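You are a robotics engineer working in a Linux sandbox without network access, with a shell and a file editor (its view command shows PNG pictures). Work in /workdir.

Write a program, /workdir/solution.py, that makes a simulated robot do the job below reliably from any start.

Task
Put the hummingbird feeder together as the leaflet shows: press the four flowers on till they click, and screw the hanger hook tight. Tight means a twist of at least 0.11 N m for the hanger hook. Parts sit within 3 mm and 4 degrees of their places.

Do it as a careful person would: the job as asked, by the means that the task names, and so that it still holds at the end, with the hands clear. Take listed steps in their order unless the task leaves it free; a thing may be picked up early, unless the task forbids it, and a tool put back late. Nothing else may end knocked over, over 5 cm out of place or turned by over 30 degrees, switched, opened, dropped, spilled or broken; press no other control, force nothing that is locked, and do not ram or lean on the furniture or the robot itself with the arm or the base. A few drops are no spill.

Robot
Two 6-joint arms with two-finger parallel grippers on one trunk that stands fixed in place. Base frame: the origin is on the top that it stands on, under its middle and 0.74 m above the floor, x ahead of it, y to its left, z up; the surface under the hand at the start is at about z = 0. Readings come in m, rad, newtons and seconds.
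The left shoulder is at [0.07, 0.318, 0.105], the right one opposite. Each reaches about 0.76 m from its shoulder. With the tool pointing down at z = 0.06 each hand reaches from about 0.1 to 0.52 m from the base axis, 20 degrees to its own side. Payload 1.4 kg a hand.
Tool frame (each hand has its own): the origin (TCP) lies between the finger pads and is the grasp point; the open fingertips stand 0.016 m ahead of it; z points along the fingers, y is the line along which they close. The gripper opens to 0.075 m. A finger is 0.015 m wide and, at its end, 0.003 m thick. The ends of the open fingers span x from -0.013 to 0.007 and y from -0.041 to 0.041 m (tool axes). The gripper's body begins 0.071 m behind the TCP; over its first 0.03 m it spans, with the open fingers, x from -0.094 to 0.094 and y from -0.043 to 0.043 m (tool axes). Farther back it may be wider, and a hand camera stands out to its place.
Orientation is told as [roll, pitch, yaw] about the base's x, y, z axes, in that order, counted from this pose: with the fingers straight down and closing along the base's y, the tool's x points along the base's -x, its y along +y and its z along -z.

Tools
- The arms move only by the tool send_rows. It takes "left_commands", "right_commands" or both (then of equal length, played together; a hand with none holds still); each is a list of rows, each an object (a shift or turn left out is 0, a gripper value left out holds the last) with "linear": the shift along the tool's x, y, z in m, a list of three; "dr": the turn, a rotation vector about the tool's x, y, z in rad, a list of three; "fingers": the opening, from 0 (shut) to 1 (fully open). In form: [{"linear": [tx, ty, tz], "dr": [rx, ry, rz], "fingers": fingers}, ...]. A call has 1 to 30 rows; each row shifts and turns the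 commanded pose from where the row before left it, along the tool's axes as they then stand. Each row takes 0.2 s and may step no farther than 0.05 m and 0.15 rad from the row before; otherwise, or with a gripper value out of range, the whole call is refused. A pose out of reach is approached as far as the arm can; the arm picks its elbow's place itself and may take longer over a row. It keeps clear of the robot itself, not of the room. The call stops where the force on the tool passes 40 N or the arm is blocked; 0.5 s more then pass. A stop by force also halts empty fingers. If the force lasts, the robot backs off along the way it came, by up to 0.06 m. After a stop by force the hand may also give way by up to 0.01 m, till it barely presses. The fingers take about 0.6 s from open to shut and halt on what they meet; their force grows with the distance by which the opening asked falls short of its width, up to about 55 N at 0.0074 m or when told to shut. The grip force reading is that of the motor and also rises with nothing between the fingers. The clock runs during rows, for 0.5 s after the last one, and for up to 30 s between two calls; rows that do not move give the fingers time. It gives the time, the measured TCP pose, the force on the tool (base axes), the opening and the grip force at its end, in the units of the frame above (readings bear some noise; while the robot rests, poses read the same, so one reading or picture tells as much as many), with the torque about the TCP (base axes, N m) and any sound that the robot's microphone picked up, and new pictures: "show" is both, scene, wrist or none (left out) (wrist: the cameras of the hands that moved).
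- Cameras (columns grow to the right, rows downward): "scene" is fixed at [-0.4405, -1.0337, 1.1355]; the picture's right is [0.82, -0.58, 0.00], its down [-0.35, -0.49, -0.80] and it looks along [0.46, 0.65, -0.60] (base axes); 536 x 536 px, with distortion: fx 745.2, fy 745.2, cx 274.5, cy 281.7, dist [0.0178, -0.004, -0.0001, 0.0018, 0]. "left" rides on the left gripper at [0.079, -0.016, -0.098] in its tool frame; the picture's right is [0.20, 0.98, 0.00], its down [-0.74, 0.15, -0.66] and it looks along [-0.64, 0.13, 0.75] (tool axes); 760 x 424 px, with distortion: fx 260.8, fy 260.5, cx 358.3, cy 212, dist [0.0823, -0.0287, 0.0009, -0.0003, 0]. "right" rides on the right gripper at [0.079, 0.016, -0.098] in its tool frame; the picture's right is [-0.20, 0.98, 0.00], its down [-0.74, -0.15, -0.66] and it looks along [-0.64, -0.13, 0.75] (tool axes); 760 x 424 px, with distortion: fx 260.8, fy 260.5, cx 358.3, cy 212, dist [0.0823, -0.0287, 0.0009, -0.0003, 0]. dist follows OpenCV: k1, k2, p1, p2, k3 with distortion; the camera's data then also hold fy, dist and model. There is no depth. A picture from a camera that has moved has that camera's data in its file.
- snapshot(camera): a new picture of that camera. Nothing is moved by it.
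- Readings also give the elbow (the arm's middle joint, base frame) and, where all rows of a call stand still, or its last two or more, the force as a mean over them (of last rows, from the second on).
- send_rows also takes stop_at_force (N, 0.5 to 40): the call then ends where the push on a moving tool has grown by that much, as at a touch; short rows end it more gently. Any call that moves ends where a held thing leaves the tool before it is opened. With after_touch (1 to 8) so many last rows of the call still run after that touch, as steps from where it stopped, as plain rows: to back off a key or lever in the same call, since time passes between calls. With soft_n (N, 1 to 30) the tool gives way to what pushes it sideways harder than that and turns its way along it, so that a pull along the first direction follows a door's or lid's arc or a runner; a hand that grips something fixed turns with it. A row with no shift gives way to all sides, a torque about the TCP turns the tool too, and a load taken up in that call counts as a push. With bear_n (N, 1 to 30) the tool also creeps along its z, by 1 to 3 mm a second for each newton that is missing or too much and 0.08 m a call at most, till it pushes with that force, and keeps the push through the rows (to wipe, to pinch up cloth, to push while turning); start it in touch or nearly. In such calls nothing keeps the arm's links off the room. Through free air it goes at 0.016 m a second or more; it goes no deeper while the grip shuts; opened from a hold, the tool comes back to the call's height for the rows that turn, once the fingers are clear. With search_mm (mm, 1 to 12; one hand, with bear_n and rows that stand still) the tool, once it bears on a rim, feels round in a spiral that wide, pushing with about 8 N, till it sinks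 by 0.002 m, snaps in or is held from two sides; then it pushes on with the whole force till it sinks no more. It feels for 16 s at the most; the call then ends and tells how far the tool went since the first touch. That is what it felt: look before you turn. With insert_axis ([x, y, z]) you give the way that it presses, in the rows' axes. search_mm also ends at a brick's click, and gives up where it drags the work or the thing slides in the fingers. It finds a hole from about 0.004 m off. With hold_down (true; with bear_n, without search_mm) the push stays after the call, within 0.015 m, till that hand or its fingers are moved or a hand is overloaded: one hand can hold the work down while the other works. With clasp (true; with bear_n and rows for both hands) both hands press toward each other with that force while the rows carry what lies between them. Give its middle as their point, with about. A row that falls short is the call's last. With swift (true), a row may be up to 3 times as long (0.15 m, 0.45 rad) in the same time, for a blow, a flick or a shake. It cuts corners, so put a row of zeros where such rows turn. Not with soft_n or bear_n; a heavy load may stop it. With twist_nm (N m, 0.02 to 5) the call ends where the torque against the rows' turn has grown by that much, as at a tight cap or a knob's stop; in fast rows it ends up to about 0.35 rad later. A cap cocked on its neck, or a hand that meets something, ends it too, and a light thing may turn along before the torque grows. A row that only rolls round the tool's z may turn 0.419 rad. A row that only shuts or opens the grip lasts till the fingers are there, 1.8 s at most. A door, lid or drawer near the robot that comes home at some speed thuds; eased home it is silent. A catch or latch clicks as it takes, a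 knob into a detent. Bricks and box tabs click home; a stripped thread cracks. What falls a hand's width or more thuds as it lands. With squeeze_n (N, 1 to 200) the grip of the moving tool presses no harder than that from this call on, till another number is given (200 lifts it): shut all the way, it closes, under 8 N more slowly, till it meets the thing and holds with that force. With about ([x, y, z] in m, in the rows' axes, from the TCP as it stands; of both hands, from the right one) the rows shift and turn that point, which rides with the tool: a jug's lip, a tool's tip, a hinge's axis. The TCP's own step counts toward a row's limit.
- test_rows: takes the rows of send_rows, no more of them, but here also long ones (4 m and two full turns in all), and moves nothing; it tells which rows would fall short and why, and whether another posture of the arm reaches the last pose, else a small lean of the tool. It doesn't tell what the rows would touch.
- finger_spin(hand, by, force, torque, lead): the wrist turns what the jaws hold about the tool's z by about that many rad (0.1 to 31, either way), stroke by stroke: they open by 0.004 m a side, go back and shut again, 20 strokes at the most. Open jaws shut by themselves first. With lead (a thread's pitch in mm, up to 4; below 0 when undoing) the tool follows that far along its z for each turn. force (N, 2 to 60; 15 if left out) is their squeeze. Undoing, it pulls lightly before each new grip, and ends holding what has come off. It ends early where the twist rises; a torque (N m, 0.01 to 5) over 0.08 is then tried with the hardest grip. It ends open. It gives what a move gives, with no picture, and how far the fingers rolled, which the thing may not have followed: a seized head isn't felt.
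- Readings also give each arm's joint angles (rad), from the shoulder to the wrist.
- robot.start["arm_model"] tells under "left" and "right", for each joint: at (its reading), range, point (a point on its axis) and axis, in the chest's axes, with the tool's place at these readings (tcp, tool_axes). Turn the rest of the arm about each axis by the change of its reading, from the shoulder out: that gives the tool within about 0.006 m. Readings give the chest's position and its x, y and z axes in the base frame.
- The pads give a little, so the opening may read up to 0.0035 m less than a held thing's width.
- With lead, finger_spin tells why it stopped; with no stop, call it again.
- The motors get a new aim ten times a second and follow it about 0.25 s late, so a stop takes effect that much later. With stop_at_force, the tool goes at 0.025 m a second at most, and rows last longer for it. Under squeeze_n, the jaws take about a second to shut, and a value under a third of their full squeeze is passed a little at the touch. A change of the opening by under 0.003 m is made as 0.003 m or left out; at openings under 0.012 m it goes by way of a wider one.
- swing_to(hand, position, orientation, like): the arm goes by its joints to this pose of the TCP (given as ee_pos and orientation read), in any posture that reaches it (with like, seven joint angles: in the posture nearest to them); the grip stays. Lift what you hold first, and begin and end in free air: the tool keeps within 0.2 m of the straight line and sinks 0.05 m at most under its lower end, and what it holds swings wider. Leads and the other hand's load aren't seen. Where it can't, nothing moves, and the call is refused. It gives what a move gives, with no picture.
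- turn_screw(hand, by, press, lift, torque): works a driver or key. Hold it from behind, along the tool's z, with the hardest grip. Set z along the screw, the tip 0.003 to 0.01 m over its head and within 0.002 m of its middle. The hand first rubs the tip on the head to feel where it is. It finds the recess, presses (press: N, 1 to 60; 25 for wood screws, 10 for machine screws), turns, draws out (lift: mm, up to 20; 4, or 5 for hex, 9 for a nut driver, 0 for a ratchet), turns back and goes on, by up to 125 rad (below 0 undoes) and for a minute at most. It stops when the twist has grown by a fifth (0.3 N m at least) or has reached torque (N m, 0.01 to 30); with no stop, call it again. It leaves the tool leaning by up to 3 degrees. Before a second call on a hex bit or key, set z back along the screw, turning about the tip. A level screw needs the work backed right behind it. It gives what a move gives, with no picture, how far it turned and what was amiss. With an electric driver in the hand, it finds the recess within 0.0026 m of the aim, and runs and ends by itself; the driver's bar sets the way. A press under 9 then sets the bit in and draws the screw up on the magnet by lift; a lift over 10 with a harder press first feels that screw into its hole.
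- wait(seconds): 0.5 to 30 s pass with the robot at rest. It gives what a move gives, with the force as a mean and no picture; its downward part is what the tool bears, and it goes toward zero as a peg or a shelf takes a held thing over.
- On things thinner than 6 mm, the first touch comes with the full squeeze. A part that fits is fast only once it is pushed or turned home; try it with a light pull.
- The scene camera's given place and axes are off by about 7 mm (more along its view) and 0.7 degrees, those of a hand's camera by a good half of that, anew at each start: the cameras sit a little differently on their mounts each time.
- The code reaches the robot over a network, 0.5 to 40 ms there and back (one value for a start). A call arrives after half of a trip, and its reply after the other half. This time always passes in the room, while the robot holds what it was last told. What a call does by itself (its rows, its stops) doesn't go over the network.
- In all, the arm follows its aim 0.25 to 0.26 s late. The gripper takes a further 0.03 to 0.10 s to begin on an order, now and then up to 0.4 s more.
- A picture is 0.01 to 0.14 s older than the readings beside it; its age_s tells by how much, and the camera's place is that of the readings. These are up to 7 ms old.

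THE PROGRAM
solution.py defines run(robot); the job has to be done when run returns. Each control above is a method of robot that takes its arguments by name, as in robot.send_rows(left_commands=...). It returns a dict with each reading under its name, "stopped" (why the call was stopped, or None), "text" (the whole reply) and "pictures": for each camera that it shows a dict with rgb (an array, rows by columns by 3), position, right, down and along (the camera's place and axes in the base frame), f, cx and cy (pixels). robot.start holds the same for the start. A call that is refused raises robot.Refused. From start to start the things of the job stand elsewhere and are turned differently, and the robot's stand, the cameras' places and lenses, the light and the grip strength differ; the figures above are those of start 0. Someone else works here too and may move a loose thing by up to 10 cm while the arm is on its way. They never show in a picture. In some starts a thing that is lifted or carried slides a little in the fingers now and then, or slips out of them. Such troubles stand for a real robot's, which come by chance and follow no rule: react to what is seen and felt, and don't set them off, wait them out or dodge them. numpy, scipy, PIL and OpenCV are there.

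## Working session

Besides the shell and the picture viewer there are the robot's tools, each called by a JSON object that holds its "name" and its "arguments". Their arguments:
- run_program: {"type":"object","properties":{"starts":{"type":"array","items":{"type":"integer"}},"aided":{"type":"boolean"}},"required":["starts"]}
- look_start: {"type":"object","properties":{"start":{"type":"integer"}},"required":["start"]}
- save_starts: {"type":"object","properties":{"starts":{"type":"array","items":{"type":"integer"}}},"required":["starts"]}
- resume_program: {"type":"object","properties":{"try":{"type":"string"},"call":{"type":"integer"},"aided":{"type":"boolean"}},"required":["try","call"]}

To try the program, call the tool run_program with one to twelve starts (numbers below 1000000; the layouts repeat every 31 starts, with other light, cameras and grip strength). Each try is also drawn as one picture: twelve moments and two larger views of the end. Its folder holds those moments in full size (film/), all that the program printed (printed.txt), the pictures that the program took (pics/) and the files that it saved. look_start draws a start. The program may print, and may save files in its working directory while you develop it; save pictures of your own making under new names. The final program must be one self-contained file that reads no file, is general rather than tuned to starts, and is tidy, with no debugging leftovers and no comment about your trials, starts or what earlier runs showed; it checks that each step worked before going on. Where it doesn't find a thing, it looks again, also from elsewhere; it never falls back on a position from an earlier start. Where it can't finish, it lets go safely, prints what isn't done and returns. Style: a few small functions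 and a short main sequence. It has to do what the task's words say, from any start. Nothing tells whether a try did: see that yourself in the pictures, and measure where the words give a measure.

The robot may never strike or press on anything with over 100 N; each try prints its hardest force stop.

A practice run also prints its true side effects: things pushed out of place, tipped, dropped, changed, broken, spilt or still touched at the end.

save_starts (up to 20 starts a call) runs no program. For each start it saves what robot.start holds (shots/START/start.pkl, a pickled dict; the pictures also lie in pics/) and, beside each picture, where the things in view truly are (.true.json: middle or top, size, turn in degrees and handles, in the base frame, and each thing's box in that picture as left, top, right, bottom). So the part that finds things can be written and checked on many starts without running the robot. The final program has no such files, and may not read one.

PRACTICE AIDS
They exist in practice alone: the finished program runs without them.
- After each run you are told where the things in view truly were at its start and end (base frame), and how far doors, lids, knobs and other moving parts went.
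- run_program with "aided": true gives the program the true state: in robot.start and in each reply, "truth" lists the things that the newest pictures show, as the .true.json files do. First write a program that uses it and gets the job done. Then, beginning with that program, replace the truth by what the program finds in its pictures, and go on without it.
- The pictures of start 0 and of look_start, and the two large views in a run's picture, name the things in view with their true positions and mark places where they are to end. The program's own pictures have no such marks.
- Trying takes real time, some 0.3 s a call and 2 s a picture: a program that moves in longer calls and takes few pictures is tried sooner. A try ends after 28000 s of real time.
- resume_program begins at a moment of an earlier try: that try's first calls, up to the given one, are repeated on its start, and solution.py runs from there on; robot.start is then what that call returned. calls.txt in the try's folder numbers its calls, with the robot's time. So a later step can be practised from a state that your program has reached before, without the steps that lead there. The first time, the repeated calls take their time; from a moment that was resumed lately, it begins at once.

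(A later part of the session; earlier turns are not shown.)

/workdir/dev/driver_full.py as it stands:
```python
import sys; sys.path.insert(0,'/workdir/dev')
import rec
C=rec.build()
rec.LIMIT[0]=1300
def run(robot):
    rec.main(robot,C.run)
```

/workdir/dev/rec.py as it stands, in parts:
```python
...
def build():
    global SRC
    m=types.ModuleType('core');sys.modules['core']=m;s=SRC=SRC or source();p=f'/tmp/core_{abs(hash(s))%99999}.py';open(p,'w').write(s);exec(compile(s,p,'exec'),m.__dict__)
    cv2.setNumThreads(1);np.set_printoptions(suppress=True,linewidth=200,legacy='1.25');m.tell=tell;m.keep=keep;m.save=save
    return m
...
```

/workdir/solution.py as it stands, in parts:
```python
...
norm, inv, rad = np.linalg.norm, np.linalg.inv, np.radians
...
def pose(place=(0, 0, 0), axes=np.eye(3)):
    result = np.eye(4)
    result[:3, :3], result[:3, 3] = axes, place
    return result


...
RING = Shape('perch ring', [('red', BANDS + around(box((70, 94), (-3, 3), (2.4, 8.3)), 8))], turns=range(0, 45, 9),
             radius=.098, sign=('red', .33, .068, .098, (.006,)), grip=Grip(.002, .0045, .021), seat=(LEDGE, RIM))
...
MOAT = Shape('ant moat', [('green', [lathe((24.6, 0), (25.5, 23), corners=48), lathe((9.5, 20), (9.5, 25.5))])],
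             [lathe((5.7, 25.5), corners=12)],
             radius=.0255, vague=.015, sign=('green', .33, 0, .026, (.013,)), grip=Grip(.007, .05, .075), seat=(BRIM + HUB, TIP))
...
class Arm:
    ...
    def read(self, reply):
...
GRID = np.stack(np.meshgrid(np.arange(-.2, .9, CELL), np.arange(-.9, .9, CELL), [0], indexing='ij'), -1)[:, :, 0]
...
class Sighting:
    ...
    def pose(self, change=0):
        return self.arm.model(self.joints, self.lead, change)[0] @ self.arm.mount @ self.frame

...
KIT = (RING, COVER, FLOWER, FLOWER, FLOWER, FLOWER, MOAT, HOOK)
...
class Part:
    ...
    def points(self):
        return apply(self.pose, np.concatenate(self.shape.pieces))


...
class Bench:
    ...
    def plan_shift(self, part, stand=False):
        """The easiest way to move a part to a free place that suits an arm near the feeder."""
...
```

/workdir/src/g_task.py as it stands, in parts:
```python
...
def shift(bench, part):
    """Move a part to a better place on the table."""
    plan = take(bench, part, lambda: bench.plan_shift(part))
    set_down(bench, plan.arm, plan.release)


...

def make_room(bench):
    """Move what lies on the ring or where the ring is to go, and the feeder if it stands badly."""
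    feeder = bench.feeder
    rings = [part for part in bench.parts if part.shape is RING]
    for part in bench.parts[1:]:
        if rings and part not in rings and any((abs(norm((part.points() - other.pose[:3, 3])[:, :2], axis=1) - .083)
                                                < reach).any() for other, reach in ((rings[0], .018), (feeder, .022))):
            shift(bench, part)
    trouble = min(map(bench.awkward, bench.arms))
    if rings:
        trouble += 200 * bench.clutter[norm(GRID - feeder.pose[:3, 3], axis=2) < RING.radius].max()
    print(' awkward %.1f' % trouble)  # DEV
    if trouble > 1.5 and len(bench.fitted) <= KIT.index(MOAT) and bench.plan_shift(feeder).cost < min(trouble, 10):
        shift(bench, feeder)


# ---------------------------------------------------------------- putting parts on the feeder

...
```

```bash
cd /workdir; ls -l --time-style=full-iso solution.py runs/031_start76/calls.txt runs/031_start76/film.png; sed -n 84,912p runs/031_start76/calls.txt | awk '{printf "%s:%s:%s ", $1, $2, substr($4,1,4)}' | cut -c1-200; ls runs/031_start76/pics | grep png | tr '\n' ' '; cat dev/mont.py
```

```text
-rw-r--r-- 1 agent agent   18960 1970-01-01 00:00:00.000000000 +0000 runs/031_start76/calls.txt
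-rw-r--r-- 1 agent agent 1173797 1970-01-01 00:00:00.000000000 +0000 runs/031_start76/film.png
-rw-r--r-- 1 agent agent   77706 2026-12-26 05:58:47.963642041 +0000 solution.py
84:150.6:send 85:151.6:wait 86:152.6:wait 87:152.7:snap 88:155.2:send 89:156.2:wait 90:156.3:snap 91:158.8:send 92:159.8:wait 93:159.9:snap 94:163.8:send 95:170.2:send 96:171.3:wait 97:171.3:snap 98:1
000_left.png 000_right.png 000_scene.png 012_left.png 016_left.png 019_left.png 023_left.png 028_left.png 033_left.png 037_left.png 040_left.png 047_right.png 051_right.png 055_right.png 060_right.png 067_right.png 070_right.png 074_right.png 077_right.png 085_left.png 089_left.png 092_left.png 097_left.png 102_left.png 107_left.png 110_left.png 114_left.png 119_right.png 123_right.png 127_right.png 131_right.png 137_right.png 141_right.png 146_right.png 150_right.png 160_left.png 169_left.png 174_left.png 179_left.png 188_left.png 197_right.png 206_right.png 210_right.png 225_left.png 235_left.png 241_left.png 246_left.png 254_left.png 268_left.png 275_left.png 291_left.png 306_left.png 320_left.png 335_left.png 348_left.png 362_left.png 378_left.png 396_left.png 399_left.png 402_left.png 406_left.png 410_left.png 413_left.png 417_left.png 421_left.png 426_right.png 430_right.png 435_right.png 440_right.png 444_right.png 448_right.png 451_right.png 455_right.png 462_left.png 468_left.png 472_left.png 475_left.png 481_left.png 486_left.png 490_left.png 493_left.png 500_right.png 503_right.png 506_right.png 510_right.png 514_right.png 519_right.png 522_right.png 527_right.png 537_left.png 546_left.png 551_left.png 555_left.png 567_left.png 576_left.png 584_left.png 590_left.png 597_left.png 604_left.png 615_left.png 623_left.png 631_left.png 638_left.png 642_left.png 653_left.png 661_left.png 669_left.png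 675_left.png 679_left.png 690_left.png 698_left.png 706_left.png 712_left.png 718_left.png 728_left.png 736_left.png 744_left.png 750_left.png 762_left.png 770_left.png 777_left.png 792_left.png 800_left.png 808_left.png 813_left.png 817_left.png 821_left.png 825_left.png 828_left.png 834_left.png 839_left.png 850_left.png 859_left.png 869_left.png 878_left.png 887_left.png 897_left.png 909_left.png 918_left.png import sys,cv2,numpy as np
def montage(ims,cols):
    h=max(i.shape[0] for i in ims); w=max(i.shape[1] for i in ims)
    rows=(len(ims)+cols-1)//cols
    M=np.zeros((rows*h,cols*w,3),np.uint8)
    for k,i in enumerate(ims):
        M[k//cols*h:k//cols*h+i.shape[0],k%cols*w:k%cols*w+i.shape[1]]=i
    return M
if __name__=='__main__':
    out=sys.argv[1]; cols=int(sys.argv[2]); sc=float(sys.argv[3])
    ims=[]
    for f in sys.argv[4:]:
        i=cv2.imread(f); i=cv2.resize(i,None,fx=sc,fy=sc,interpolation=cv2.INTER_AREA if sc<1 else cv2.INTER_CUBIC)
        cv2.putText(i,'/'.join(f.split('/')[-3:])[-40:],(3,14),0,0.45,(0,255,0),1)
        ims.append(i)
    cv2.imwrite(out,montage(ims,cols))
```

```bash
cd /workdir; P=runs/031_start76/pics; python dev/mont.py dev/a.png 3 0.65 $P/{275,291,306,320,335,348,362,378,537}_left.png; sed -n 265,395p runs/031_start76/calls.txt | awk '{printf "%s:%s ", $1, substr($4,1,4)}'
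```

```text
265:test 266:test 267:send 268:wait 269:snap 270:send 271:send 272:send 273:send 274:send 275:send 276:test 277:test 278:test 279:test 280:send 281:wait 282:wait 283:snap 284:send 285:send 286:send 287:send 288:send 289:send 290:test 291:test 292:test 293:test 294:send 295:wait 296:wait 297:snap 298:send 299:send 300:send 301:send 302:send 303:send 304:test 305:test 306:test 307:test 308:send 309:wait 310:snap 311:send 312:send 313:send 314:send 315:send 316:send 317:test 318:test 319:test 320:test 321:send 322:wait 323:snap 324:send 325:send 326:send 327:send 328:send 329:send 330:send 331:test 332:test 333:test 334:test 335:send 336:wait 337:wait 338:snap 339:send 340:send 341:send 342:send 343:send 344:send 345:send 346:send 347:send 348:swin 349:send 350:swin 351:send 352:send 353:wait 354:wait 355:snap 356:send 357:wait 358:snap 359:send 360:wait 361:snap 362:send 363:wait 364:wait 365:snap 366:send 367:send 368:wait 369:snap 370:send 371:wait 372:snap 373:send 374:wait 375:snap 376:send 377:wait 378:wait 379:snap 380:send 381:send 382:wait 383:wait 384:snap 385:send 386:wait 387:wait 388:snap 389:send 390:wait 391:wait 392:wait 393:snap 394:send 395:wait 
```

View /workdir/dev/a.png

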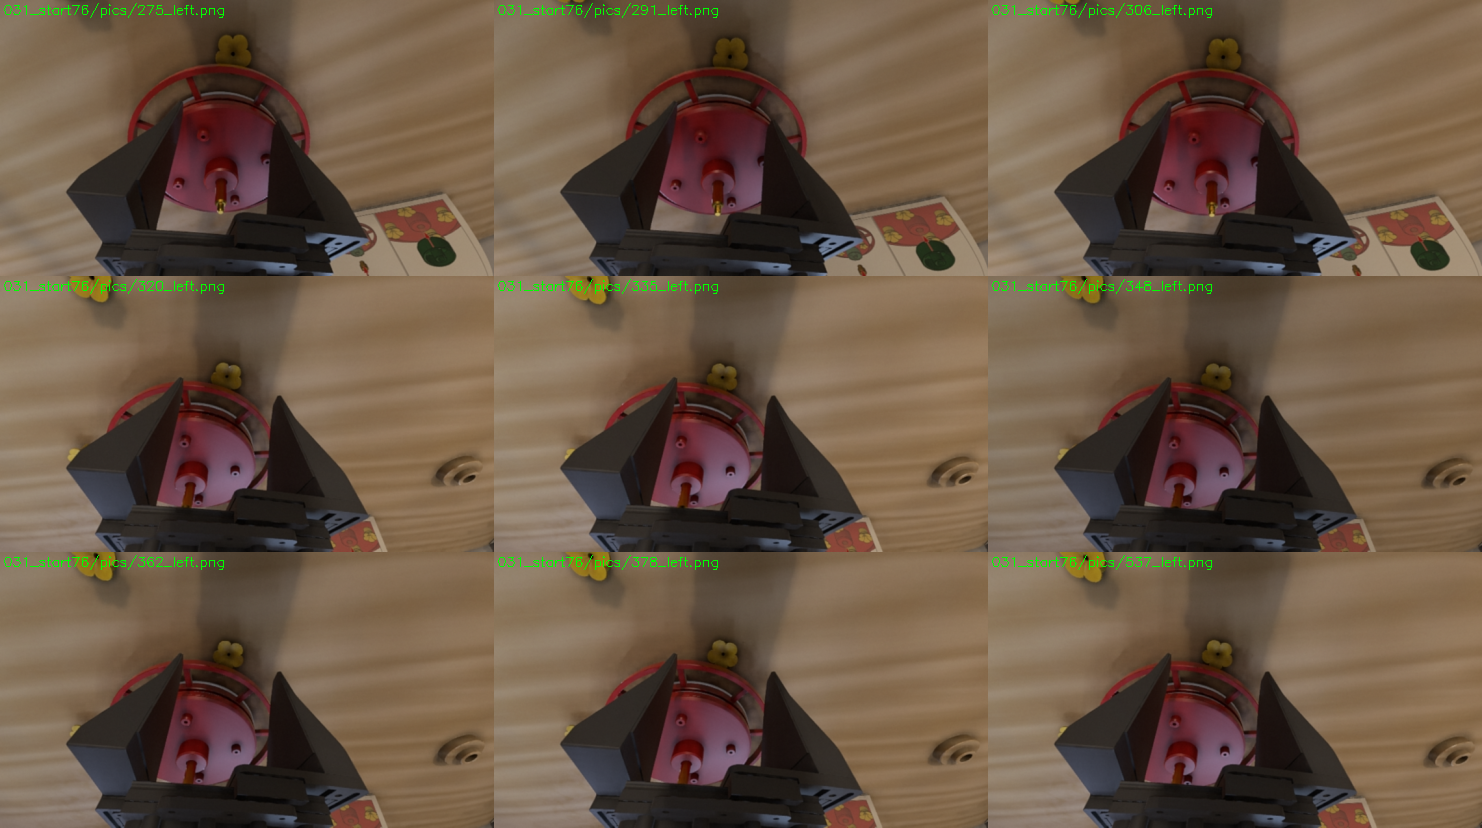

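```bash
cd /workdir; P=runs/031_start76/pics; python dev/mont.py dev/a.png 4 0.5 $P/{160,169,174,179,188}_left.png $P/{197,206,210}_right.png $P/{225,235,241,246,254,268,546,551}_left.png
```

```text
(no output)
```

View /workdir/dev/a.png

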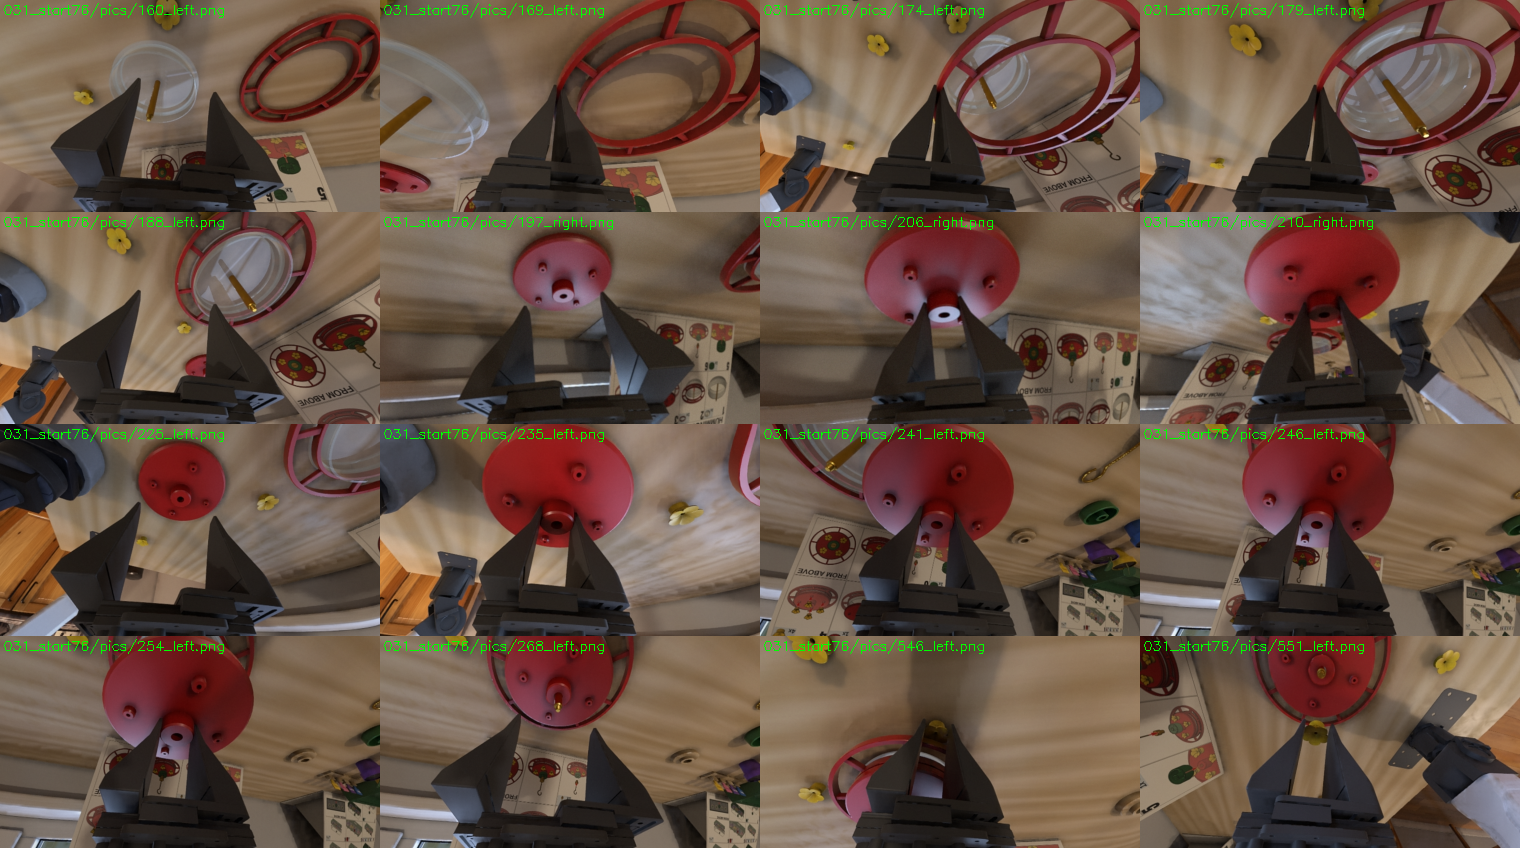

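```bash
cd /workdir; cat dev/ed.py; python - <<'E'
import re
p='src/g_task.py';s=open(p).read()
a=s.index('def make_room');b=s.index('# ---------------------------------------------------------------- putting parts on')
s=s[:a]+'''def fouls(part, other, reach):
    """Whether a part comes this near to the middle of the bands of a ring round the other."""
    return (abs(norm((part.points() - other.pose[:3, 3])[:, :2], axis=1) - .083) < reach).any()


def make_room(bench):
    """Move what lies on the ring or where the ring is to go, and the feeder if it stands badly."""
    feeder, loose = bench.feeder, [part for part in bench.parts[1:] if part.shape is not RING]
    for ring in [part for part in bench.parts if part.shape is RING]:
        for part in loose:
            if fouls(part, ring, .018) or fouls(part, feeder, .022):
                shift(bench, part)
    trouble = min(map(bench.awkward, bench.arms)) + 10 * any(fouls(part, feeder, .018) for part in loose)
    if not bench.fitted:
        trouble += 200 * bench.clutter[norm(GRID - feeder.pose[:3, 3], axis=2) < RING.radius].max()
    print(' awkward %.1f' % trouble)  # DEV
    if trouble > 1.5 and len(bench.fitted) <= KIT.index(MOAT) and bench.plan_shift(feeder).cost < min(trouble, 10):
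        shift(bench, feeder)


'''+s[b:]
open(p,'w').write(s)
E
cp dev/driver_full.py solution.py; python -c "
import sys; sys.path.insert(0,'dev'); import rec; rec.build()"
```

```text
def sub(f,a,b,n=1):
    f='/workdir/src/'+f if '/' not in f else f
    s=open(f).read();assert a in s,(f,a);open(f,'w').write(s.replace(a,b,n))
def between(f,a,b,new):
    f='/workdir/src/'+f if '/' not in f else f
    s=open(f).read();i=s.index(a);j=s.index(b,i) if b else len(s);open(f,'w').write(s[:i]+new+s[j:])
```

{"name": "run_program", "arguments": {"starts": [71,64,83,85,63,65,66,67,70,72,73,75], "aided": true}}

```text
start 71: the program ran to its end; ended at 1028 s after 672 calls; force stops 0; side effects: none; picture: runs/032_start71/film.png
truly, at the start (base frame, m): nectar dish middle [0.322, 0.09, 0.048], turned 110.0 degrees; perch ring middle [0.459, 0.283, 0.006], turned -137.0 degrees; feeder cover middle [0.187, -0.051, 0.015], turned -142.0 degrees; ant moat middle [0.584, 0.521, 0.013], turned -107.0 degrees; feeder flower middle [0.241, 0.206, 0.008], turned 113.0 degrees; feeder flower middle [0.191, 0.273, 0.008], turned -156.0 degrees; feeder flower middle [0.143, 0.13, 0.008], turned -169.0 degrees; feeder flower middle [-0.014, 0.12, 0.008], turned 54.0 degrees; hanger hook middle [0.502, 0.468, 0.009], turned -121.0 degrees; hook block middle [0.643, 0.368, 0.01], turned -135.0 degrees; feeder leaflet middle [0.588, 0.019, 0.133], turned -135.0 degrees; blue pot middle [0.691, 0.599, 0.037], turned -135.0 degrees; purple pot middle [0.752, 0.537, 0.037], turned -135.0 degrees
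truly, at the end (base frame, m): nectar dish middle [0.301, 0.09, 0.048], turned 93.0 degrees; perch ring middle [0.301, 0.09, 0.024], turned 175.0 degrees; feeder cover middle [0.301, 0.09, 0.05], turned -93.0 degrees; ant moat middle [0.301, 0.089, 0.077], turned 179.0 degrees; feeder flower middle [0.268, 0.126, 0.054], turned 118.0 degrees; feeder flower middle [0.336, 0.122, 0.054], turned 131.0 degrees; feeder flower middle [0.333, 0.055, 0.054], turned 60.0 degrees; hanger hook middle [0.301, 0.09, 0.149], turned 105.0 degrees
truly, parts that move: side window handle turns from 0 (shut) to 90 (open) degrees: 0 at the start, 0 to 0 on the way, 0 at the end
p0@62 p1@96 p2@136 p3@175 p4@213 p5@256 <the right arm was stopped: out of reach.> trouble@270 p5@342 p6@429 p7@469 p8@552 | The feeder is put together.

start 64: the program ran to its end; ended at 1672 s after 1086 calls; force stops 0; side effects: none; picture: runs/032_start64/film.png
truly, at the start (base frame, m): nectar dish middle [0.168, 0.067, 0.048], turned -114.0 degrees; perch ring middle [0.303, 0.4, 0.006], turned -87.0 degrees; feeder cover middle [0.475, -0.063, 0.015], turned 7.0 degrees; ant moat middle [0.367, 0.64, 0.013], turned 11.0 degrees; feeder flower middle [0.398, -0.181, 0.008], turned -32.0 degrees; feeder flower middle [0.145, 0.227, 0.008], turned 84.0 degrees; feeder flower middle [0.3, -0.037, 0.008], turned 26.0 degrees; feeder flower middle [0.192, -0.124, 0.008], turned -75.0 degrees; hanger hook middle [0.282, 0.329, 0.014], turned -167.0 degrees; feeder leaflet middle [0.581, 0.257, 0.133], turned -93.0 degrees; hook block middle [0.395, 0.565, 0.01], turned -90.0 degrees
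truly, at the end (base frame, m): nectar dish middle [0.314, 0.345, 0.048], turned -43.0 degrees; perch ring middle [0.315, 0.345, 0.024], turned -107.0 degrees; feeder cover middle [0.315, 0.345, 0.05], turned 115.0 degrees; ant moat middle [0.315, 0.345, 0.077], turned -95.0 degrees; feeder flower middle [0.298, 0.3, 0.054], turned 171.0 degrees; feeder flower middle [0.331, 0.39, 0.054], turned -150.0 degrees; feeder flower middle [0.27, 0.361, 0.054], turned 32.0 degrees; feeder flower middle [0.36, 0.328, 0.054], turned -26.0 degrees; hanger hook middle [0.314, 0.345, 0.149], turned 173.0 degrees; hook block middle [0.395, 0.565, 0.01], turned -90.0 degrees; feeder leaflet middle [0.581, 0.257, 0.133], turned -93.0 degrees
p0@65 <the left arm was stopped: stopped in row 5 (left hand): the h> trouble@83 p0@147 <the nectar dish is not where it was.> trouble@188 p0@258 p1@321 p2@412 <the left arm was stopped: out of reach.> trouble@418 p2@488 p3@553 p4@617 p5@678 p6@743 p7@781 p8@968 | The feeder is put together.

start 83: the program ran to its end; ended at 976 s after 647 calls; force stops 0; side effects: none; picture: runs/032_start83/film.png
truly, at the start (base frame, m): nectar dish middle [0.36, -0.266, 0.048], turned 82.0 degrees; perch ring middle [0.383, -0.049, 0.006], turned -86.0 degrees; feeder cover middle [0.271, -0.495, 0.015], turned 74.0 degrees; ant moat middle [0.143, 0.011, 0.013], turned 80.0 degrees; feeder flower middle [0.235, -0.299, 0.008], turned -72.0 degrees; feeder flower middle [0.208, -0.229, 0.008], turned -45.0 degrees; feeder flower middle [0.456, -0.409, 0.008], turned 154.0 degrees; feeder flower middle [0.396, -0.527, 0.008], turned -7.0 degrees; hanger hook middle [0.499, 0.06, 0.009], turned 108.0 degrees; yellow plant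 label middle [0.441, 0.3, 0.03], turned -90.0 degrees; purple pot middle [0.352, 0.312, 0.037], turned -90.0 degrees; pink plant label middle [0.439, 0.34, 0.03], turned -90.0 degrees; purple plant label middle [0.439, 0.38, 0.03], turned -90.0 degrees; label stand middle [0.44, 0.36, 0.011], turned -90.0 degrees; yellow pot middle [0.352, 0.4, 0.037], turned -90.0 degrees; blue plant label middle [0.439, 0.42, 0.03], turned -90.0 degrees
truly, at the end (base frame, m): nectar dish middle [0.32, -0.236, 0.048], turned 29.0 degrees; perch ring middle [0.32, -0.235, 0.024], turned 168.0 degrees; feeder cover middle [0.319, -0.235, 0.05], turned 68.0 degrees; ant moat middle [0.32, -0.235, 0.077], turned -38.0 degrees; feeder flower middle [0.3, -0.191, 0.054], turned -138.0 degrees; feeder flower middle [0.363, -0.216, 0.054], turned 167.0 degrees; feeder flower middle [0.275, -0.254, 0.054], turned 44.0 degrees; hanger hook middle [0.32, -0.236, 0.149], turned -88.0 degrees; blue pot middle [0.265, 0.312, 0.037], turned -90.0 degrees; pink pot middle [0.265, 0.4, 0.037], turned -90.0 degrees; purple pot middle [0.352, 0.312, 0.037], turned -90.0 degrees; yellow pot middle [0.352, 0.4, 0.037], turned -90.0 degrees; pink plant label middle [0.439, 0.34, 0.03], turned -90.0 degrees; purple plant label middle [0.439, 0.38, 0.03], turned -90.0 degrees; yellow plant label middle [0.441, 0.3, 0.03], turned -90.0 degrees; label stand middle [0.44, 0.36, 0.011], turned -90.0 degrees
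p0@64 p1@99 p2@136 p3@172 p4@208 p5@247 p6@284 p7@321 <the left arm was stopped: stopped in row 5 (left hand): the h> trouble@340 p7@411 p8@512 | The feeder is put together.

start 85: the program ran to its end; ended at 1341 s after 896 calls; force stops 0; side effects: none; picture: runs/032_start85/film.png
truly, at the start (base frame, m): nectar dish middle [0.379, 0.207, 0.048], turned -97.0 degrees; perch ring middle [0.379, 0.422, 0.006], turned -1.0 degrees; feeder cover middle [0.396, 0.018, 0.015], turned 101.0 degrees; ant moat middle [0.208, 0.353, 0.013], turned 117.0 degrees; feeder flower middle [0.272, -0.041, 0.008], turned -176.0 degrees; feeder flower middle [0.204, -0.066, 0.008], turned 112.0 degrees; feeder flower middle [0.231, 0.133, 0.008], turned 147.0 degrees; feeder flower middle [0.095, 0.04, 0.008], turned -66.0 degrees; hanger hook middle [0.564, 0.593, 0.009], turned -29.0 degrees; feeder leaflet middle [0.624, 0.298, 0.133], turned -89.0 degrees; hook block middle [0.513, 0.595, 0.01], turned -54.0 degrees
truly, at the end (base frame, m): nectar dish middle [0.376, 0.196, 0.048], turned -115.0 degrees; perch ring middle [0.375, 0.195, 0.024], turned -78.0 degrees; feeder cover middle [0.375, 0.195, 0.05], turned 136.0 degrees; ant moat middle [0.375, 0.195, 0.077], turned 22.0 degrees; feeder flower middle [0.374, 0.243, 0.054], turned 101.0 degrees; feeder flower middle [0.423, 0.196, 0.054], turned 164.0 degrees; feeder flower middle [0.327, 0.194, 0.054], turned -168.0 degrees; feeder flower middle [0.376, 0.147, 0.054], turned 34.0 degrees; hanger hook middle [0.376, 0.196, 0.149], turned -63.0 degrees; feeder leaflet middle [0.623, 0.297, 0.133], turned -89.0 degrees
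truly, parts that move: side window handle turns from 0 (shut) to 90 (open) degrees: 0 at the start, 0 to 0 on the way, 0 at the end
p0@64 p1@97 p2@141 p3@180 p4@216 p5@259 p6@305 p7@341 <the hanger hook is out of reach.> trouble@348 p7@479 <there is no way to take the hanger hook.> trouble@588 p7@655 p8@769 | The feeder is put together.

start 63: the program ran to its end; ended at 959 s after 622 calls; force stops 0; side effects: none; picture: runs/032_start63/film.png
truly, at the start (base frame, m): nectar dish middle [0.197, -0.005, 0.048], turned -108.0 degrees; perch ring middle [0.371, 0.234, 0.006], turned -89.0 degrees; feeder cover middle [0.465, -0.269, 0.015], turned 109.0 degrees; feeder flower middle [0.224, -0.136, 0.008], turned 11.0 degrees; feeder flower middle [0.276, -0.308, 0.008], turned 105.0 degrees; feeder flower middle [0.33, -0.02, 0.008], turned 179.0 degrees; feeder flower middle [0.446, -0.069, 0.008], turned 11.0 degrees; hanger hook middle [0.222, 0.371, 0.011], turned -17.0 degrees; hook block middle [0.395, 0.415, 0.01], turned -90.0 degrees; feeder leaflet middle [0.594, 0.099, 0.133], turned -88.0 degrees; yellow plant label middle [0.441, 0.6, 0.03], turned -90.0 degrees; purple pot middle [0.352, 0.612, 0.037], turned -90.0 degrees; pink plant label middle [0.439, 0.64, 0.03], turned -90.0 degrees; label stand middle [0.44, 0.66, 0.011], turned -90.0 degrees; purple plant label middle [0.439, 0.68, 0.03], turned -90.0 degrees; yellow pot middle [0.352, 0.7, 0.037], turned -90.0 degrees
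truly, at the end (base frame, m): perch ring middle [0.186, 0.001, 0.024], turned -132.0 degrees; feeder cover middle [0.187, 0.0, 0.05], turned 100.0 degrees; ant moat middle [0.186, 0.0, 0.077], turned -159.0 degrees; feeder flower middle [0.159, -0.039, 0.054], turned -52.0 degrees; feeder flower middle [0.147, 0.028, 0.054], turned -40.0 degrees; feeder flower middle [0.226, -0.027, 0.054], turned 150.0 degrees; feeder flower middle [0.214, 0.04, 0.054], turned 35.0 degrees; hanger hook middle [0.187, 0.0, 0.149], turned -103.0 degrees; hook block middle [0.395, 0.415, 0.01], turned -90.0 degrees
p0@63 <the perch ring is not where it was.> trouble@94 p0@166 p1@199 p2@238 p3@276 p4@315 p5@355 p6@394 p7@434 p8@507 | The feeder is put together.

start 65: the program ran to its end; ended at 945 s after 628 calls; force stops 0; side effects: none; picture: runs/032_start65/film.png
truly, at the start (base frame, m): nectar dish middle [0.375, 0.138, 0.048], turned -131.0 degrees; perch ring middle [0.512, 0.274, 0.006], turned 134.0 degrees; feeder cover middle [0.224, 0.041, 0.015], turned 35.0 degrees; ant moat middle [0.484, 0.507, 0.013], turned -83.0 degrees; feeder flower middle [0.414, 0.013, 0.008], turned -112.0 degrees; feeder flower middle [0.223, 0.319, 0.008], turned 151.0 degrees; feeder flower middle [0.157, 0.201, 0.008], turned 13.0 degrees; feeder flower middle [0.065, -0.068, 0.008], turned -178.0 degrees; hanger hook middle [0.591, 0.384, 0.009], turned 90.0 degrees; hook block middle [0.674, 0.363, 0.01], turned -139.0 degrees; feeder leaflet middle [0.582, -0.003, 0.133], turned -135.0 degrees; blue pot middle [0.691, 0.599, 0.037], turned -135.0 degrees
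truly, at the end (base frame, m): nectar dish middle [0.374, 0.162, 0.048], turned 149.0 degrees; perch ring middle [0.375, 0.162, 0.024], turned 12.0 degrees; feeder cover middle [0.374, 0.161, 0.05], turned 96.0 degrees; ant moat middle [0.374, 0.161, 0.077], turned 131.0 degrees; feeder flower middle [0.404, 0.199, 0.054], turned -166.0 degrees; feeder flower middle [0.411, 0.131, 0.054], turned 67.0 degrees; feeder flower middle [0.337, 0.191, 0.054], turned -46.0 degrees; feeder flower middle [0.344, 0.124, 0.054], turned 52.0 degrees; hanger hook middle [0.374, 0.162, 0.149], turned 83.0 degrees
truly, parts that move: side window handle turns from 0 (shut) to 90 (open) degrees: 0 at the start, 0 to 0 on the way, 0 at the end
p0@64 p1@102 p2@142 p3@191 p4@245 p5@281 p6@356 p7@395 p8@502 | The feeder is put together.

start 66: the program ran to its end; ended at 1403 s after 945 calls; force stops 0; side effects: none; picture: runs/032_start66/film.png
truly, at the start (base frame, m): nectar dish middle [0.303, -0.23, 0.048], turned 95.0 degrees; perch ring middle [0.306, 0.016, 0.006], turned 176.0 degrees; feeder cover middle [0.366, -0.455, 0.015], turned 51.0 degrees; ant moat middle [-0.009, -0.161, 0.013], turned 14.0 degrees; feeder flower middle [0.22, -0.368, 0.008], turned -153.0 degrees; feeder flower middle [0.11, -0.116, 0.008], turned 95.0 degrees; hanger hook middle [0.129, 0.126, 0.009], turned 172.0 degrees; yellow plant label middle [0.391, 0.35, 0.03], turned -90.0 degrees; pink plant label middle [0.389, 0.39, 0.03], turned -90.0 degrees; purple pot middle [0.302, 0.362, 0.037], turned -90.0 degrees; purple plant label middle [0.389, 0.43, 0.03], turned -90.0 degrees; label stand middle [0.39, 0.41, 0.011], turned -90.0 degrees; hook block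 middle [0.345, 0.165, 0.01], turned -90.0 degrees; blue plant label middle [0.389, 0.47, 0.03], turned -90.0 degrees; yellow pot middle [0.302, 0.45, 0.037], turned -90.0 degrees; blue pot middle [0.215, 0.362, 0.037], turned -90.0 degrees
truly, at the end (base frame, m): nectar dish middle [0.334, -0.236, 0.048], turned 70.0 degrees; perch ring middle [0.335, -0.236, 0.024], turned 68.0 degrees; feeder cover middle [0.334, -0.236, 0.05], turned 86.0 degrees; ant moat middle [0.334, -0.236, 0.077], turned -152.0 degrees; feeder flower middle [0.297, -0.267, 0.054], turned -157.0 degrees; feeder flower middle [0.365, -0.272, 0.054], turned 60.0 degrees; feeder flower middle [0.37, -0.205, 0.054], turned -124.0 degrees; hanger hook middle [0.206, -0.038, 0.059], turned -58.0 degrees; blue pot middle [0.215, 0.362, 0.037], turned -90.0 degrees; purple pot middle [0.302, 0.362, 0.037], turned -90.0 degrees; pink pot middle [0.215, 0.45, 0.037], turned -90.0 degrees; yellow pot middle [0.302, 0.45, 0.037], turned -90.0 degrees; yellow plant label middle [0.391, 0.35, 0.03], turned -90.0 degrees; pink plant label middle [0.389, 0.39, 0.03], turned -90.0 degrees; blue plant label middle [0.389, 0.47, 0.03], turned -90.0 degrees; label stand middle [0.39, 0.41, 0.011], turned -90.0 degrees
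p0@66 <the right arm was stopped: stopped in row 10 (right hand): th> trouble@91 p0@159 p1@335 p2@374 p3@410 p4@448 p5@493 p6@533 p7@570 <zero-size array to reduction operation maximum which has no i> trouble@646 p7@721 <zero-size array to reduction operation maximum which has no i> trouble@739 p7@818 <zero-size array to reduction operation maximum which has no i> trouble@836 p7@914 <zero-size array to reduction operation maximum which has no i> trouble@931 | Not done: fitting the hanger hook, screwing the hook tight

start 67: the program ran to its end; ended at 1187 s after 781 calls; force stops 0; side effects: none; picture: runs/032_start67/film.png
truly, at the start (base frame, m): nectar dish middle [0.352, 0.097, 0.048], turned -4.0 degrees; perch ring middle [0.298, 0.348, 0.006], turned 100.0 degrees; feeder cover middle [0.481, -0.132, 0.015], turned -131.0 degrees; ant moat middle [0.462, 0.427, 0.013], turned 5.0 degrees; feeder flower middle [0.171, 0.064, 0.008], turned -36.0 degrees; feeder flower middle [0.195, 0.187, 0.008], turned -39.0 degrees; feeder flower middle [0.237, -0.152, 0.008], turned -178.0 degrees; feeder flower middle [0.335, -0.16, 0.008], turned -100.0 degrees; hanger hook middle [0.403, 0.594, 0.009], turned -110.0 degrees; feeder leaflet middle [0.609, 0.304, 0.133], turned -88.0 degrees; hook block middle [0.395, 0.515, 0.01], turned -90.0 degrees; yellow plant label middle [0.441, 0.7, 0.03], turned -90.0 degrees; purple pot middle [0.352, 0.712, 0.037], turned -90.0 degrees
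truly, at the end (base frame, m): nectar dish middle [0.342, 0.109, 0.048], turned -22.0 degrees; perch ring middle [0.343, 0.108, 0.024], turned 9.0 degrees; feeder cover middle [0.342, 0.108, 0.05], turned -89.0 degrees; ant moat middle [0.342, 0.108, 0.077], turned 1.0 degrees; feeder flower middle [0.376, 0.143, 0.054], turned -104.0 degrees; feeder flower middle [0.308, 0.142, 0.054], turned 0.0 degrees; feeder flower middle [0.377, 0.075, 0.054], turned -159.0 degrees; feeder flower middle [0.309, 0.074, 0.054], turned -56.0 degrees; hanger hook middle [0.342, 0.109, 0.149], turned 123.0 degrees; hook block middle [0.395, 0.515, 0.01], turned -90.0 degrees; feeder leaflet middle [0.609, 0.304, 0.133], turned -88.0 degrees; blue pot middle [0.265, 0.712, 0.037], turned -90.0 degrees; purple pot middle [0.352, 0.712, 0.037], turned -90.0 degrees
p0@62 p1@98 p2@138 p3@188 p4@224 p5@264 p6@305 p7@348 <the left arm was stopped: stopped in row 5 (left hand): the h> trouble@367 p7@437 <the hanger hook is not where it was.> trouble@482 p7@546 p8@663 | The feeder is put together.

start 70: the program ran to its end; ended at 1185 s after 769 calls; force stops 0; side effects: none; picture: runs/032_start70/film.png
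truly, at the start (base frame, m): nectar dish middle [0.375, 0.239, 0.048], turned 2.0 degrees; perch ring middle [0.344, 0.435, 0.006], turned -88.0 degrees; feeder cover middle [0.368, 0.032, 0.015], turned -167.0 degrees; ant moat middle [0.154, 0.361, 0.013], turned 16.0 degrees; feeder flower middle [0.225, 0.14, 0.008], turned 120.0 degrees; feeder flower middle [0.32, -0.088, 0.008], turned 163.0 degrees; feeder flower middle [0.267, -0.108, 0.008], turned -173.0 degrees; feeder flower middle [0.177, 0.251, 0.008], turned 48.0 degrees; hanger hook middle [0.226, 0.595, 0.011], turned -131.0 degrees; feeder leaflet middle [0.588, 0.326, 0.133], turned -93.0 degrees; hook block middle [0.287, 0.607, 0.01], turned -106.0 degrees
truly, at the end (base frame, m): nectar dish middle [0.319, 0.224, 0.048], turned -4.0 degrees; perch ring middle [0.319, 0.225, 0.024], turned -140.0 degrees; feeder cover middle [0.319, 0.225, 0.05], turned -129.0 degrees; ant moat middle [0.319, 0.224, 0.077], turned 131.0 degrees; feeder flower middle [0.272, 0.22, 0.054], turned 83.0 degrees; feeder flower middle [0.367, 0.23, 0.054], turned 157.0 degrees; feeder flower middle [0.324, 0.177, 0.054], turned 169.0 degrees; feeder flower middle [0.314, 0.273, 0.054], turned 42.0 degrees; hanger hook middle [0.319, 0.224, 0.149], turned -40.0 degrees; hook block middle [0.287, 0.607, 0.01], turned -106.0 degrees; feeder leaflet middle [0.588, 0.326, 0.133], turned -93.0 degrees
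p0@66 <the left arm was stopped: stopped in row 6 (left hand): the h> trouble@113 p0@182 p1@216 p2@254 p3@290 p4@327 p5@363 p6@403 <the left arm was stopped: out of reach.> trouble@409 p6@473 p7@534 p8@647 | The feeder is put together.

start 72: the program ran to its end; ended at 1015 s after 650 calls; force stops 0; side effects: none; picture: runs/032_start72/film.png
truly, at the start (base frame, m): nectar dish middle [0.295, 0.235, 0.048], turned -89.0 degrees; perch ring middle [0.288, 0.464, 0.006], turned -90.0 degrees; feeder cover middle [0.389, 0.022, 0.015], turned -56.0 degrees; ant moat middle [0.108, 0.53, 0.013], turned 15.0 degrees; feeder flower middle [0.408, 0.251, 0.008], turned -45.0 degrees; feeder flower middle [0.143, 0.232, 0.008], turned -93.0 degrees; feeder flower middle [0.182, -0.059, 0.008], turned 15.0 degrees; feeder flower middle [0.218, 0.035, 0.008], turned -56.0 degrees; hanger hook middle [0.407, 0.596, 0.009], turned -158.0 degrees; feeder leaflet middle [0.557, 0.374, 0.133], turned -91.0 degrees; hook block middle [0.332, 0.609, 0.01], turned -92.0 degrees
truly, at the end (base frame, m): perch ring middle [0.256, 0.273, 0.024], turned 161.0 degrees; feeder cover middle [0.255, 0.272, 0.05], turned -64.0 degrees; ant moat middle [0.256, 0.272, 0.077], turned 43.0 degrees; feeder flower middle [0.301, 0.256, 0.054], turned -88.0 degrees; feeder flower middle [0.271, 0.317, 0.054], turned -54.0 degrees; feeder flower middle [0.24, 0.226, 0.054], turned -15.0 degrees; feeder flower middle [0.21, 0.287, 0.054], turned 20.0 degrees; hanger hook middle [0.255, 0.272, 0.149], turned 94.0 degrees; feeder leaflet middle [0.557, 0.374, 0.133], turned -91.0 degrees; hook block middle [0.332, 0.609, 0.01], turned -92.0 degrees
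truly, parts that move: side window handle turns from 0 (shut) to 90 (open) degrees: 0 at the start, 0 to 0 on the way, 0 at the end
p0@127 p1@186 p2@226 p3@264 p4@304 p5@339 p6@377 p7@413 p8@521 | The feeder is put together.

start 73: the program ran to its end; ended at 1133 s after 702 calls; force stops 0; side effects: none; picture: runs/032_start73/film.png
truly, at the start (base frame, m): nectar dish middle [0.324, 0.236, 0.048], turned -87.0 degrees; perch ring middle [0.326, 0.499, 0.006], turned -91.0 degrees; feeder cover middle [0.325, 0.022, 0.015], turned -78.0 degrees; ant moat middle [0.421, 0.697, 0.013], turned 74.0 degrees; feeder flower middle [0.127, 0.048, 0.008], turned 158.0 degrees; feeder flower middle [0.204, 0.356, 0.008], turned -96.0 degrees; feeder flower middle [0.348, -0.106, 0.008], turned -52.0 degrees; hanger hook middle [0.33, 0.71, 0.009], turned 154.0 degrees; feeder leaflet middle [0.592, 0.3, 0.133], turned -87.0 degrees; hook block middle [0.348, 0.655, 0.01], turned -83.0 degrees
truly, at the end (base frame, m): nectar dish middle [0.309, 0.239, 0.048], turned -98.0 degrees; perch ring middle [0.308, 0.24, 0.024], turned -163.0 degrees; feeder cover middle [0.308, 0.24, 0.05], turned -42.0 degrees; ant moat middle [0.308, 0.24, 0.077], turned -27.0 degrees; feeder flower middle [0.311, 0.192, 0.054], turned 150.0 degrees; feeder flower middle [0.26, 0.237, 0.054], turned -167.0 degrees; feeder flower middle [0.356, 0.243, 0.054], turned 51.0 degrees; feeder flower middle [0.305, 0.288, 0.054], turned -152.0 degrees; hanger hook middle [0.309, 0.239, 0.149], turned -49.0 degrees; feeder leaflet middle [0.592, 0.3, 0.133], turned -87.0 degrees; hook block middle [0.348, 0.655, 0.01], turned -83.0 degrees
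truly, parts that move: side window handle turns from 0 (shut) to 90 (open) degrees: 0 at the start, 0 to 0 on the way, 0 at the end
p0@125 p1@159 p2@197 p3@235 p4@273 p5@315 p6@356 p7@395 <zero-size array to reduction operation maximum which has no i> trouble@467 p7@541 p8@583 | The feeder is put together.

start 75: the program ran to its end; ended at 982 s after 643 calls; force stops 0; side effects: none; picture: runs/032_start75/film.png
truly, at the start (base frame, m): nectar dish middle [0.35, 0.13, 0.048], turned -90.0 degrees; perch ring middle [0.244, 0.369, 0.006], turned 92.0 degrees; feeder cover middle [0.532, -0.126, 0.015], turned -117.0 degrees; ant moat middle [0.309, 0.571, 0.013], turned 144.0 degrees; feeder flower middle [0.227, -0.04, 0.008], turned -48.0 degrees; feeder flower middle [0.2, 0.21, 0.008], turned 86.0 degrees; feeder flower middle [0.301, -0.031, 0.008], turned -167.0 degrees; feeder flower middle [0.307, -0.083, 0.008], turned -6.0 degrees; hanger hook middle [0.3, 0.243, 0.012], turned 82.0 degrees; feeder leaflet middle [0.579, 0.258, 0.133], turned -100.0 degrees; hook block middle [0.395, 0.515, 0.01], turned -90.0 degrees; yellow plant label middle [0.441, 0.7, 0.03], turned -90.0 degrees; purple pot middle [0.352, 0.712, 0.037], turned -90.0 degrees
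truly, at the end (base frame, m): nectar dish middle [0.341, 0.149, 0.048], turned -115.0 degrees; perch ring middle [0.342, 0.149, 0.024], turned -36.0 degrees; feeder cover middle [0.342, 0.15, 0.05], turned -67.0 degrees; ant moat middle [0.341, 0.149, 0.077], turned 12.0 degrees; feeder flower middle [0.359, 0.194, 0.054], turned -93.0 degrees; feeder flower middle [0.297, 0.168, 0.054], turned 143.0 degrees; feeder flower middle [0.386, 0.132, 0.054], turned -115.0 degrees; feeder flower middle [0.324, 0.105, 0.054], turned -33.0 degrees; hanger hook middle [0.341, 0.149, 0.149], turned -67.0 degrees; hook block middle [0.395, 0.515, 0.01], turned -90.0 degrees; feeder leaflet middle [0.579, 0.258, 0.133], turned -100.0 degrees; blue pot middle [0.265, 0.712, 0.037], turned -90.0 degrees
p0@69 p1@130 p2@173 p3@275 p4@313 p5@349 p6@385 p7@422 p8@519 | The feeder is put together.
```

```bash
cd /workdir; cat dev/tr.sh; grep -A14 Traceback runs/032_start66/log.txt | head -40; grep -B22 Traceback runs/032_start66/log.txt | head -26 | cut -c1-220
```

```text
#!/bin/bash
# tr.sh RUN [N lines before] [which trouble]
awk -v n=${2:-14} -v k=${3:-1} '{a[NR]=$0} /^Trouble:/{c++; if(c==k){for(i=NR-n;i<=NR;i++) print substr(a[i],1,190); exit}}' /workdir/runs/$1/log.txt | sed -E 's/ +/ /g; s/ dish \[[^]]*\]//'
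Traceback (most recent call last):
  File "/tmp/core_96490.py", line 1599, in attempt
    step(bench)
    ~~~~^^^^^^^
  File "/tmp/core_96490.py", line 1591, in assemble
    fit_on(bench, shape)
    ~~~~~~^^^^^^^^^^^^^^
  File "/tmp/core_96490.py", line 1484, in fit_on
    arm, seat = offer(bench, part)
                ~~~~~^^^^^^^^^^^^^
  File "/tmp/core_96490.py", line 1446, in offer
    look(bench, arm, feeder, goal(TIP + CLEAR))
    ~~~~^^^^^^^^^^^^^^^^^^^^^^^^^^^^^^^^^^^^^^^
  File "/tmp/core_96490.py", line 1227, in look
    for view in outlooks(bench, arm, part, tool):
--
Traceback (most recent call last):
  File "/tmp/core_96490.py", line 1599, in attempt
    step(bench)
    ~~~~^^^^^^^
  File "/tmp/core_96490.py", line 1591, in assemble
    fit_on(bench, shape)
    ~~~~~~^^^^^^^^^^^^^^
  File "/tmp/core_96490.py", line 1484, in fit_on
    arm, seat = offer(bench, part)
                ~~~~~^^^^^^^^^^^^^
  File "/tmp/core_96490.py", line 1446, in offer
    look(bench, arm, feeder, goal(TIP + CLEAR))
    ~~~~^^^^^^^^^^^^^^^^^^^^^^^^^^^^^^^^^^^^^^^
  File "/tmp/core_96490.py", line 1227, in look
    for view in outlooks(bench, arm, part, tool):
--
Traceback (most recent call last):
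  File "/tmp/core_96490.py", line 1599, in attempt
    step(bench)
    ~~~~^^^^^^^
  File "/tmp/core_96490.py", line 1591, in assemble
    fit_on(bench, shape)
    ~~~~~~^^^^^^^^^^^^^^
  File "/tmp/core_96490.py", line 1484, in fit_on
  [596 850s] down -3 e[-0.8  0.8 -0.3] 0.2d f[-2 -1  2] w3.0 | true z -9 tilt 97
Traceback (most recent call last):
--
Trouble: zero-size array to reduction operation maximum which has no identity.
== checkpoint trouble call 646 t 924 cpu 81 real 1334
```

```bash
cd /workdir; for s in 64 83 66 67 70; do echo "== $s"; grep -m1 -B9 "Trouble: the .* arm was stopped: stopped in row" runs/032_start$s/log.txt | cut -c1-330; done
```

```text
== 64
   vantage [0. 0. 0.] -0.9
   spot perch ring 0.9 0.9 [1.2 0.4 3.4]
   spot hanger hook 0.83 0.83 [-0.8  0.3 -2.1]
  [74 136s] down 27 e[ 1.1 -1.1  1.3] 0.5d f[0 0 4] w44.9 
  [75 137s] down 14 e[-0.  -0.7  1.4] 0.4d f[ 0 -1  3] w44.9 
  [76 139s] down 0 e[-0.9  1.   3.8] 0.5d f[-1 -1  6] w44.9 
  [77 140s] shut e[0.7 2.  3.2] 1.1d f[-1 -1  6] w23.9 | true z -7 tilt 89
   held 0.89 [ 2.4  1.6  0.2 40.8 10.9 -9.6]
[]
Trouble: the left arm was stopped: stopped in row 5 (left hand): the held thing left the tool; the commanded pose is now the measured one.
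== 83
 take hanger hook left cost 0.99 pitch 20 [0.52 0.83 1.06 1.06 1.83 0.89] 0.024
   vantage [0. 0. 0.] -0.88
   spot hanger hook 0.93 0.93 [-1.  -6.5 -0.2]
  [332 440s] down 28 e[ 0.4 -1.2  2. ] 0.3d f[10 -5  2] w24.6 
  [333 442s] down 14 e[-0.1 -1.7  1.8] 0.4d f[ 9 -5  2] w24.6 
  [334 443s] down 0 e[-0.7 -0.4  0.1] 0.5d f[ 8 -6  0] w24.6 
  [335 444s] shut e[-0.5 -0.6  0.2] 0.4d f[ 8 -5  0] w2.7 | true z -11 tilt 97
   held 0.87 [   0.4   -0.1   -0.4 1327.7   20.5 -670.5]
[]
Trouble: the left arm was stopped: stopped in row 5 (left hand): the held thing left the tool; the commanded pose is now the measured one.
== 66
  [77 140s] down 27 e[-1.4  1.2  2.5] 0.7d f[-1 -1  2] w21.1 
  [78 141s] down 13 e[1.  0.5 2.8] 0.7d f[-2  0  3] w21.1 
  [79 143s] down 0 e[1.  1.3 2.5] 0.7d f[1 0 3] w21.1 
  [80 144s] shut e[0.8 1.1 2.2] 0.5d f[ 0 -2  5] w4.0 | true z 0 tilt 0
   held 0.9 [ -0.5  -0.8  -0.6   3.8   2.4 -12.9]
   vantage [0.04 0.06 0.  ] -0.75
   held 0.86 [-0.1 -0.  -0.1  3.3 -2.1 -1.8]
   spot nectar dish 0.89 0.89 [2.9 0.  1.4]
[]
Trouble: the right arm was stopped: stopped in row 10 (right hand): the held thing left the tool; the commanded pose is now the measured one.
== 67
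 take hanger hook left cost 0.45 pitch 33 [-0.89  0.55  1.54  0.79  1.01 -1.18] 0.024
   vantage [0. 0. 0.] -0.9
   spot hanger hook 0.75 0.75 [ 0.2 -0.1 -0. ]
  [357 494s] down 27 e[ 0.3  0.7 -0. ] 0.5d f[0 0 3] w24.2 
  [358 495s] down 14 e[ 0.1 -0.2  0.2] 0.2d f[1 0 4] w24.2 
  [359 496s] down 0 e[0.4 0.2 0.9] 0.2d f[0 0 4] w24.2 
  [360 497s] shut e[0.6 0.4 0.6] 0.2d f[2 0 4] w2.8 | true z -12 tilt 96
   held 0.79 [ -0.1   0.4  -0.5  58.7   6.4 -19.4]
[]
Trouble: the left arm was stopped: stopped in row 5 (left hand): the held thing left the tool; the commanded pose is now the measured one.
== 70
   vantage [ 0.   -0.06  0.  ] -0.86
   spot perch ring 0.96 0.96 [0.5 0.4 2.2]
  [102 162s] down 27 e[ 1.4 -0.7  1.9] 0.5d f[ 0 -2  4] w21.2 
  [103 164s] down 14 e[-0.5  1.2  0.6] 0.3d f[0 0 3] w21.2 
  [104 165s] down 0 e[-0.6  0.6 -1.1] 0.3d f[0 2 3] w21.2 
  [105 166s] shut e[-0.6  0.5 -1.3] 0.3d f[-1  1  5] w4.5 | true z 0 tilt 0
   held 0.92 [-0.7 -0.4 -0.6  4.1 -0.9  3.2]
   vantage [ 0.04 -0.06  0.  ] -0.74
[]
Trouble: the left arm was stopped: stopped in row 6 (left hand): the held thing left the tool; the commanded pose is now the measured one.
```

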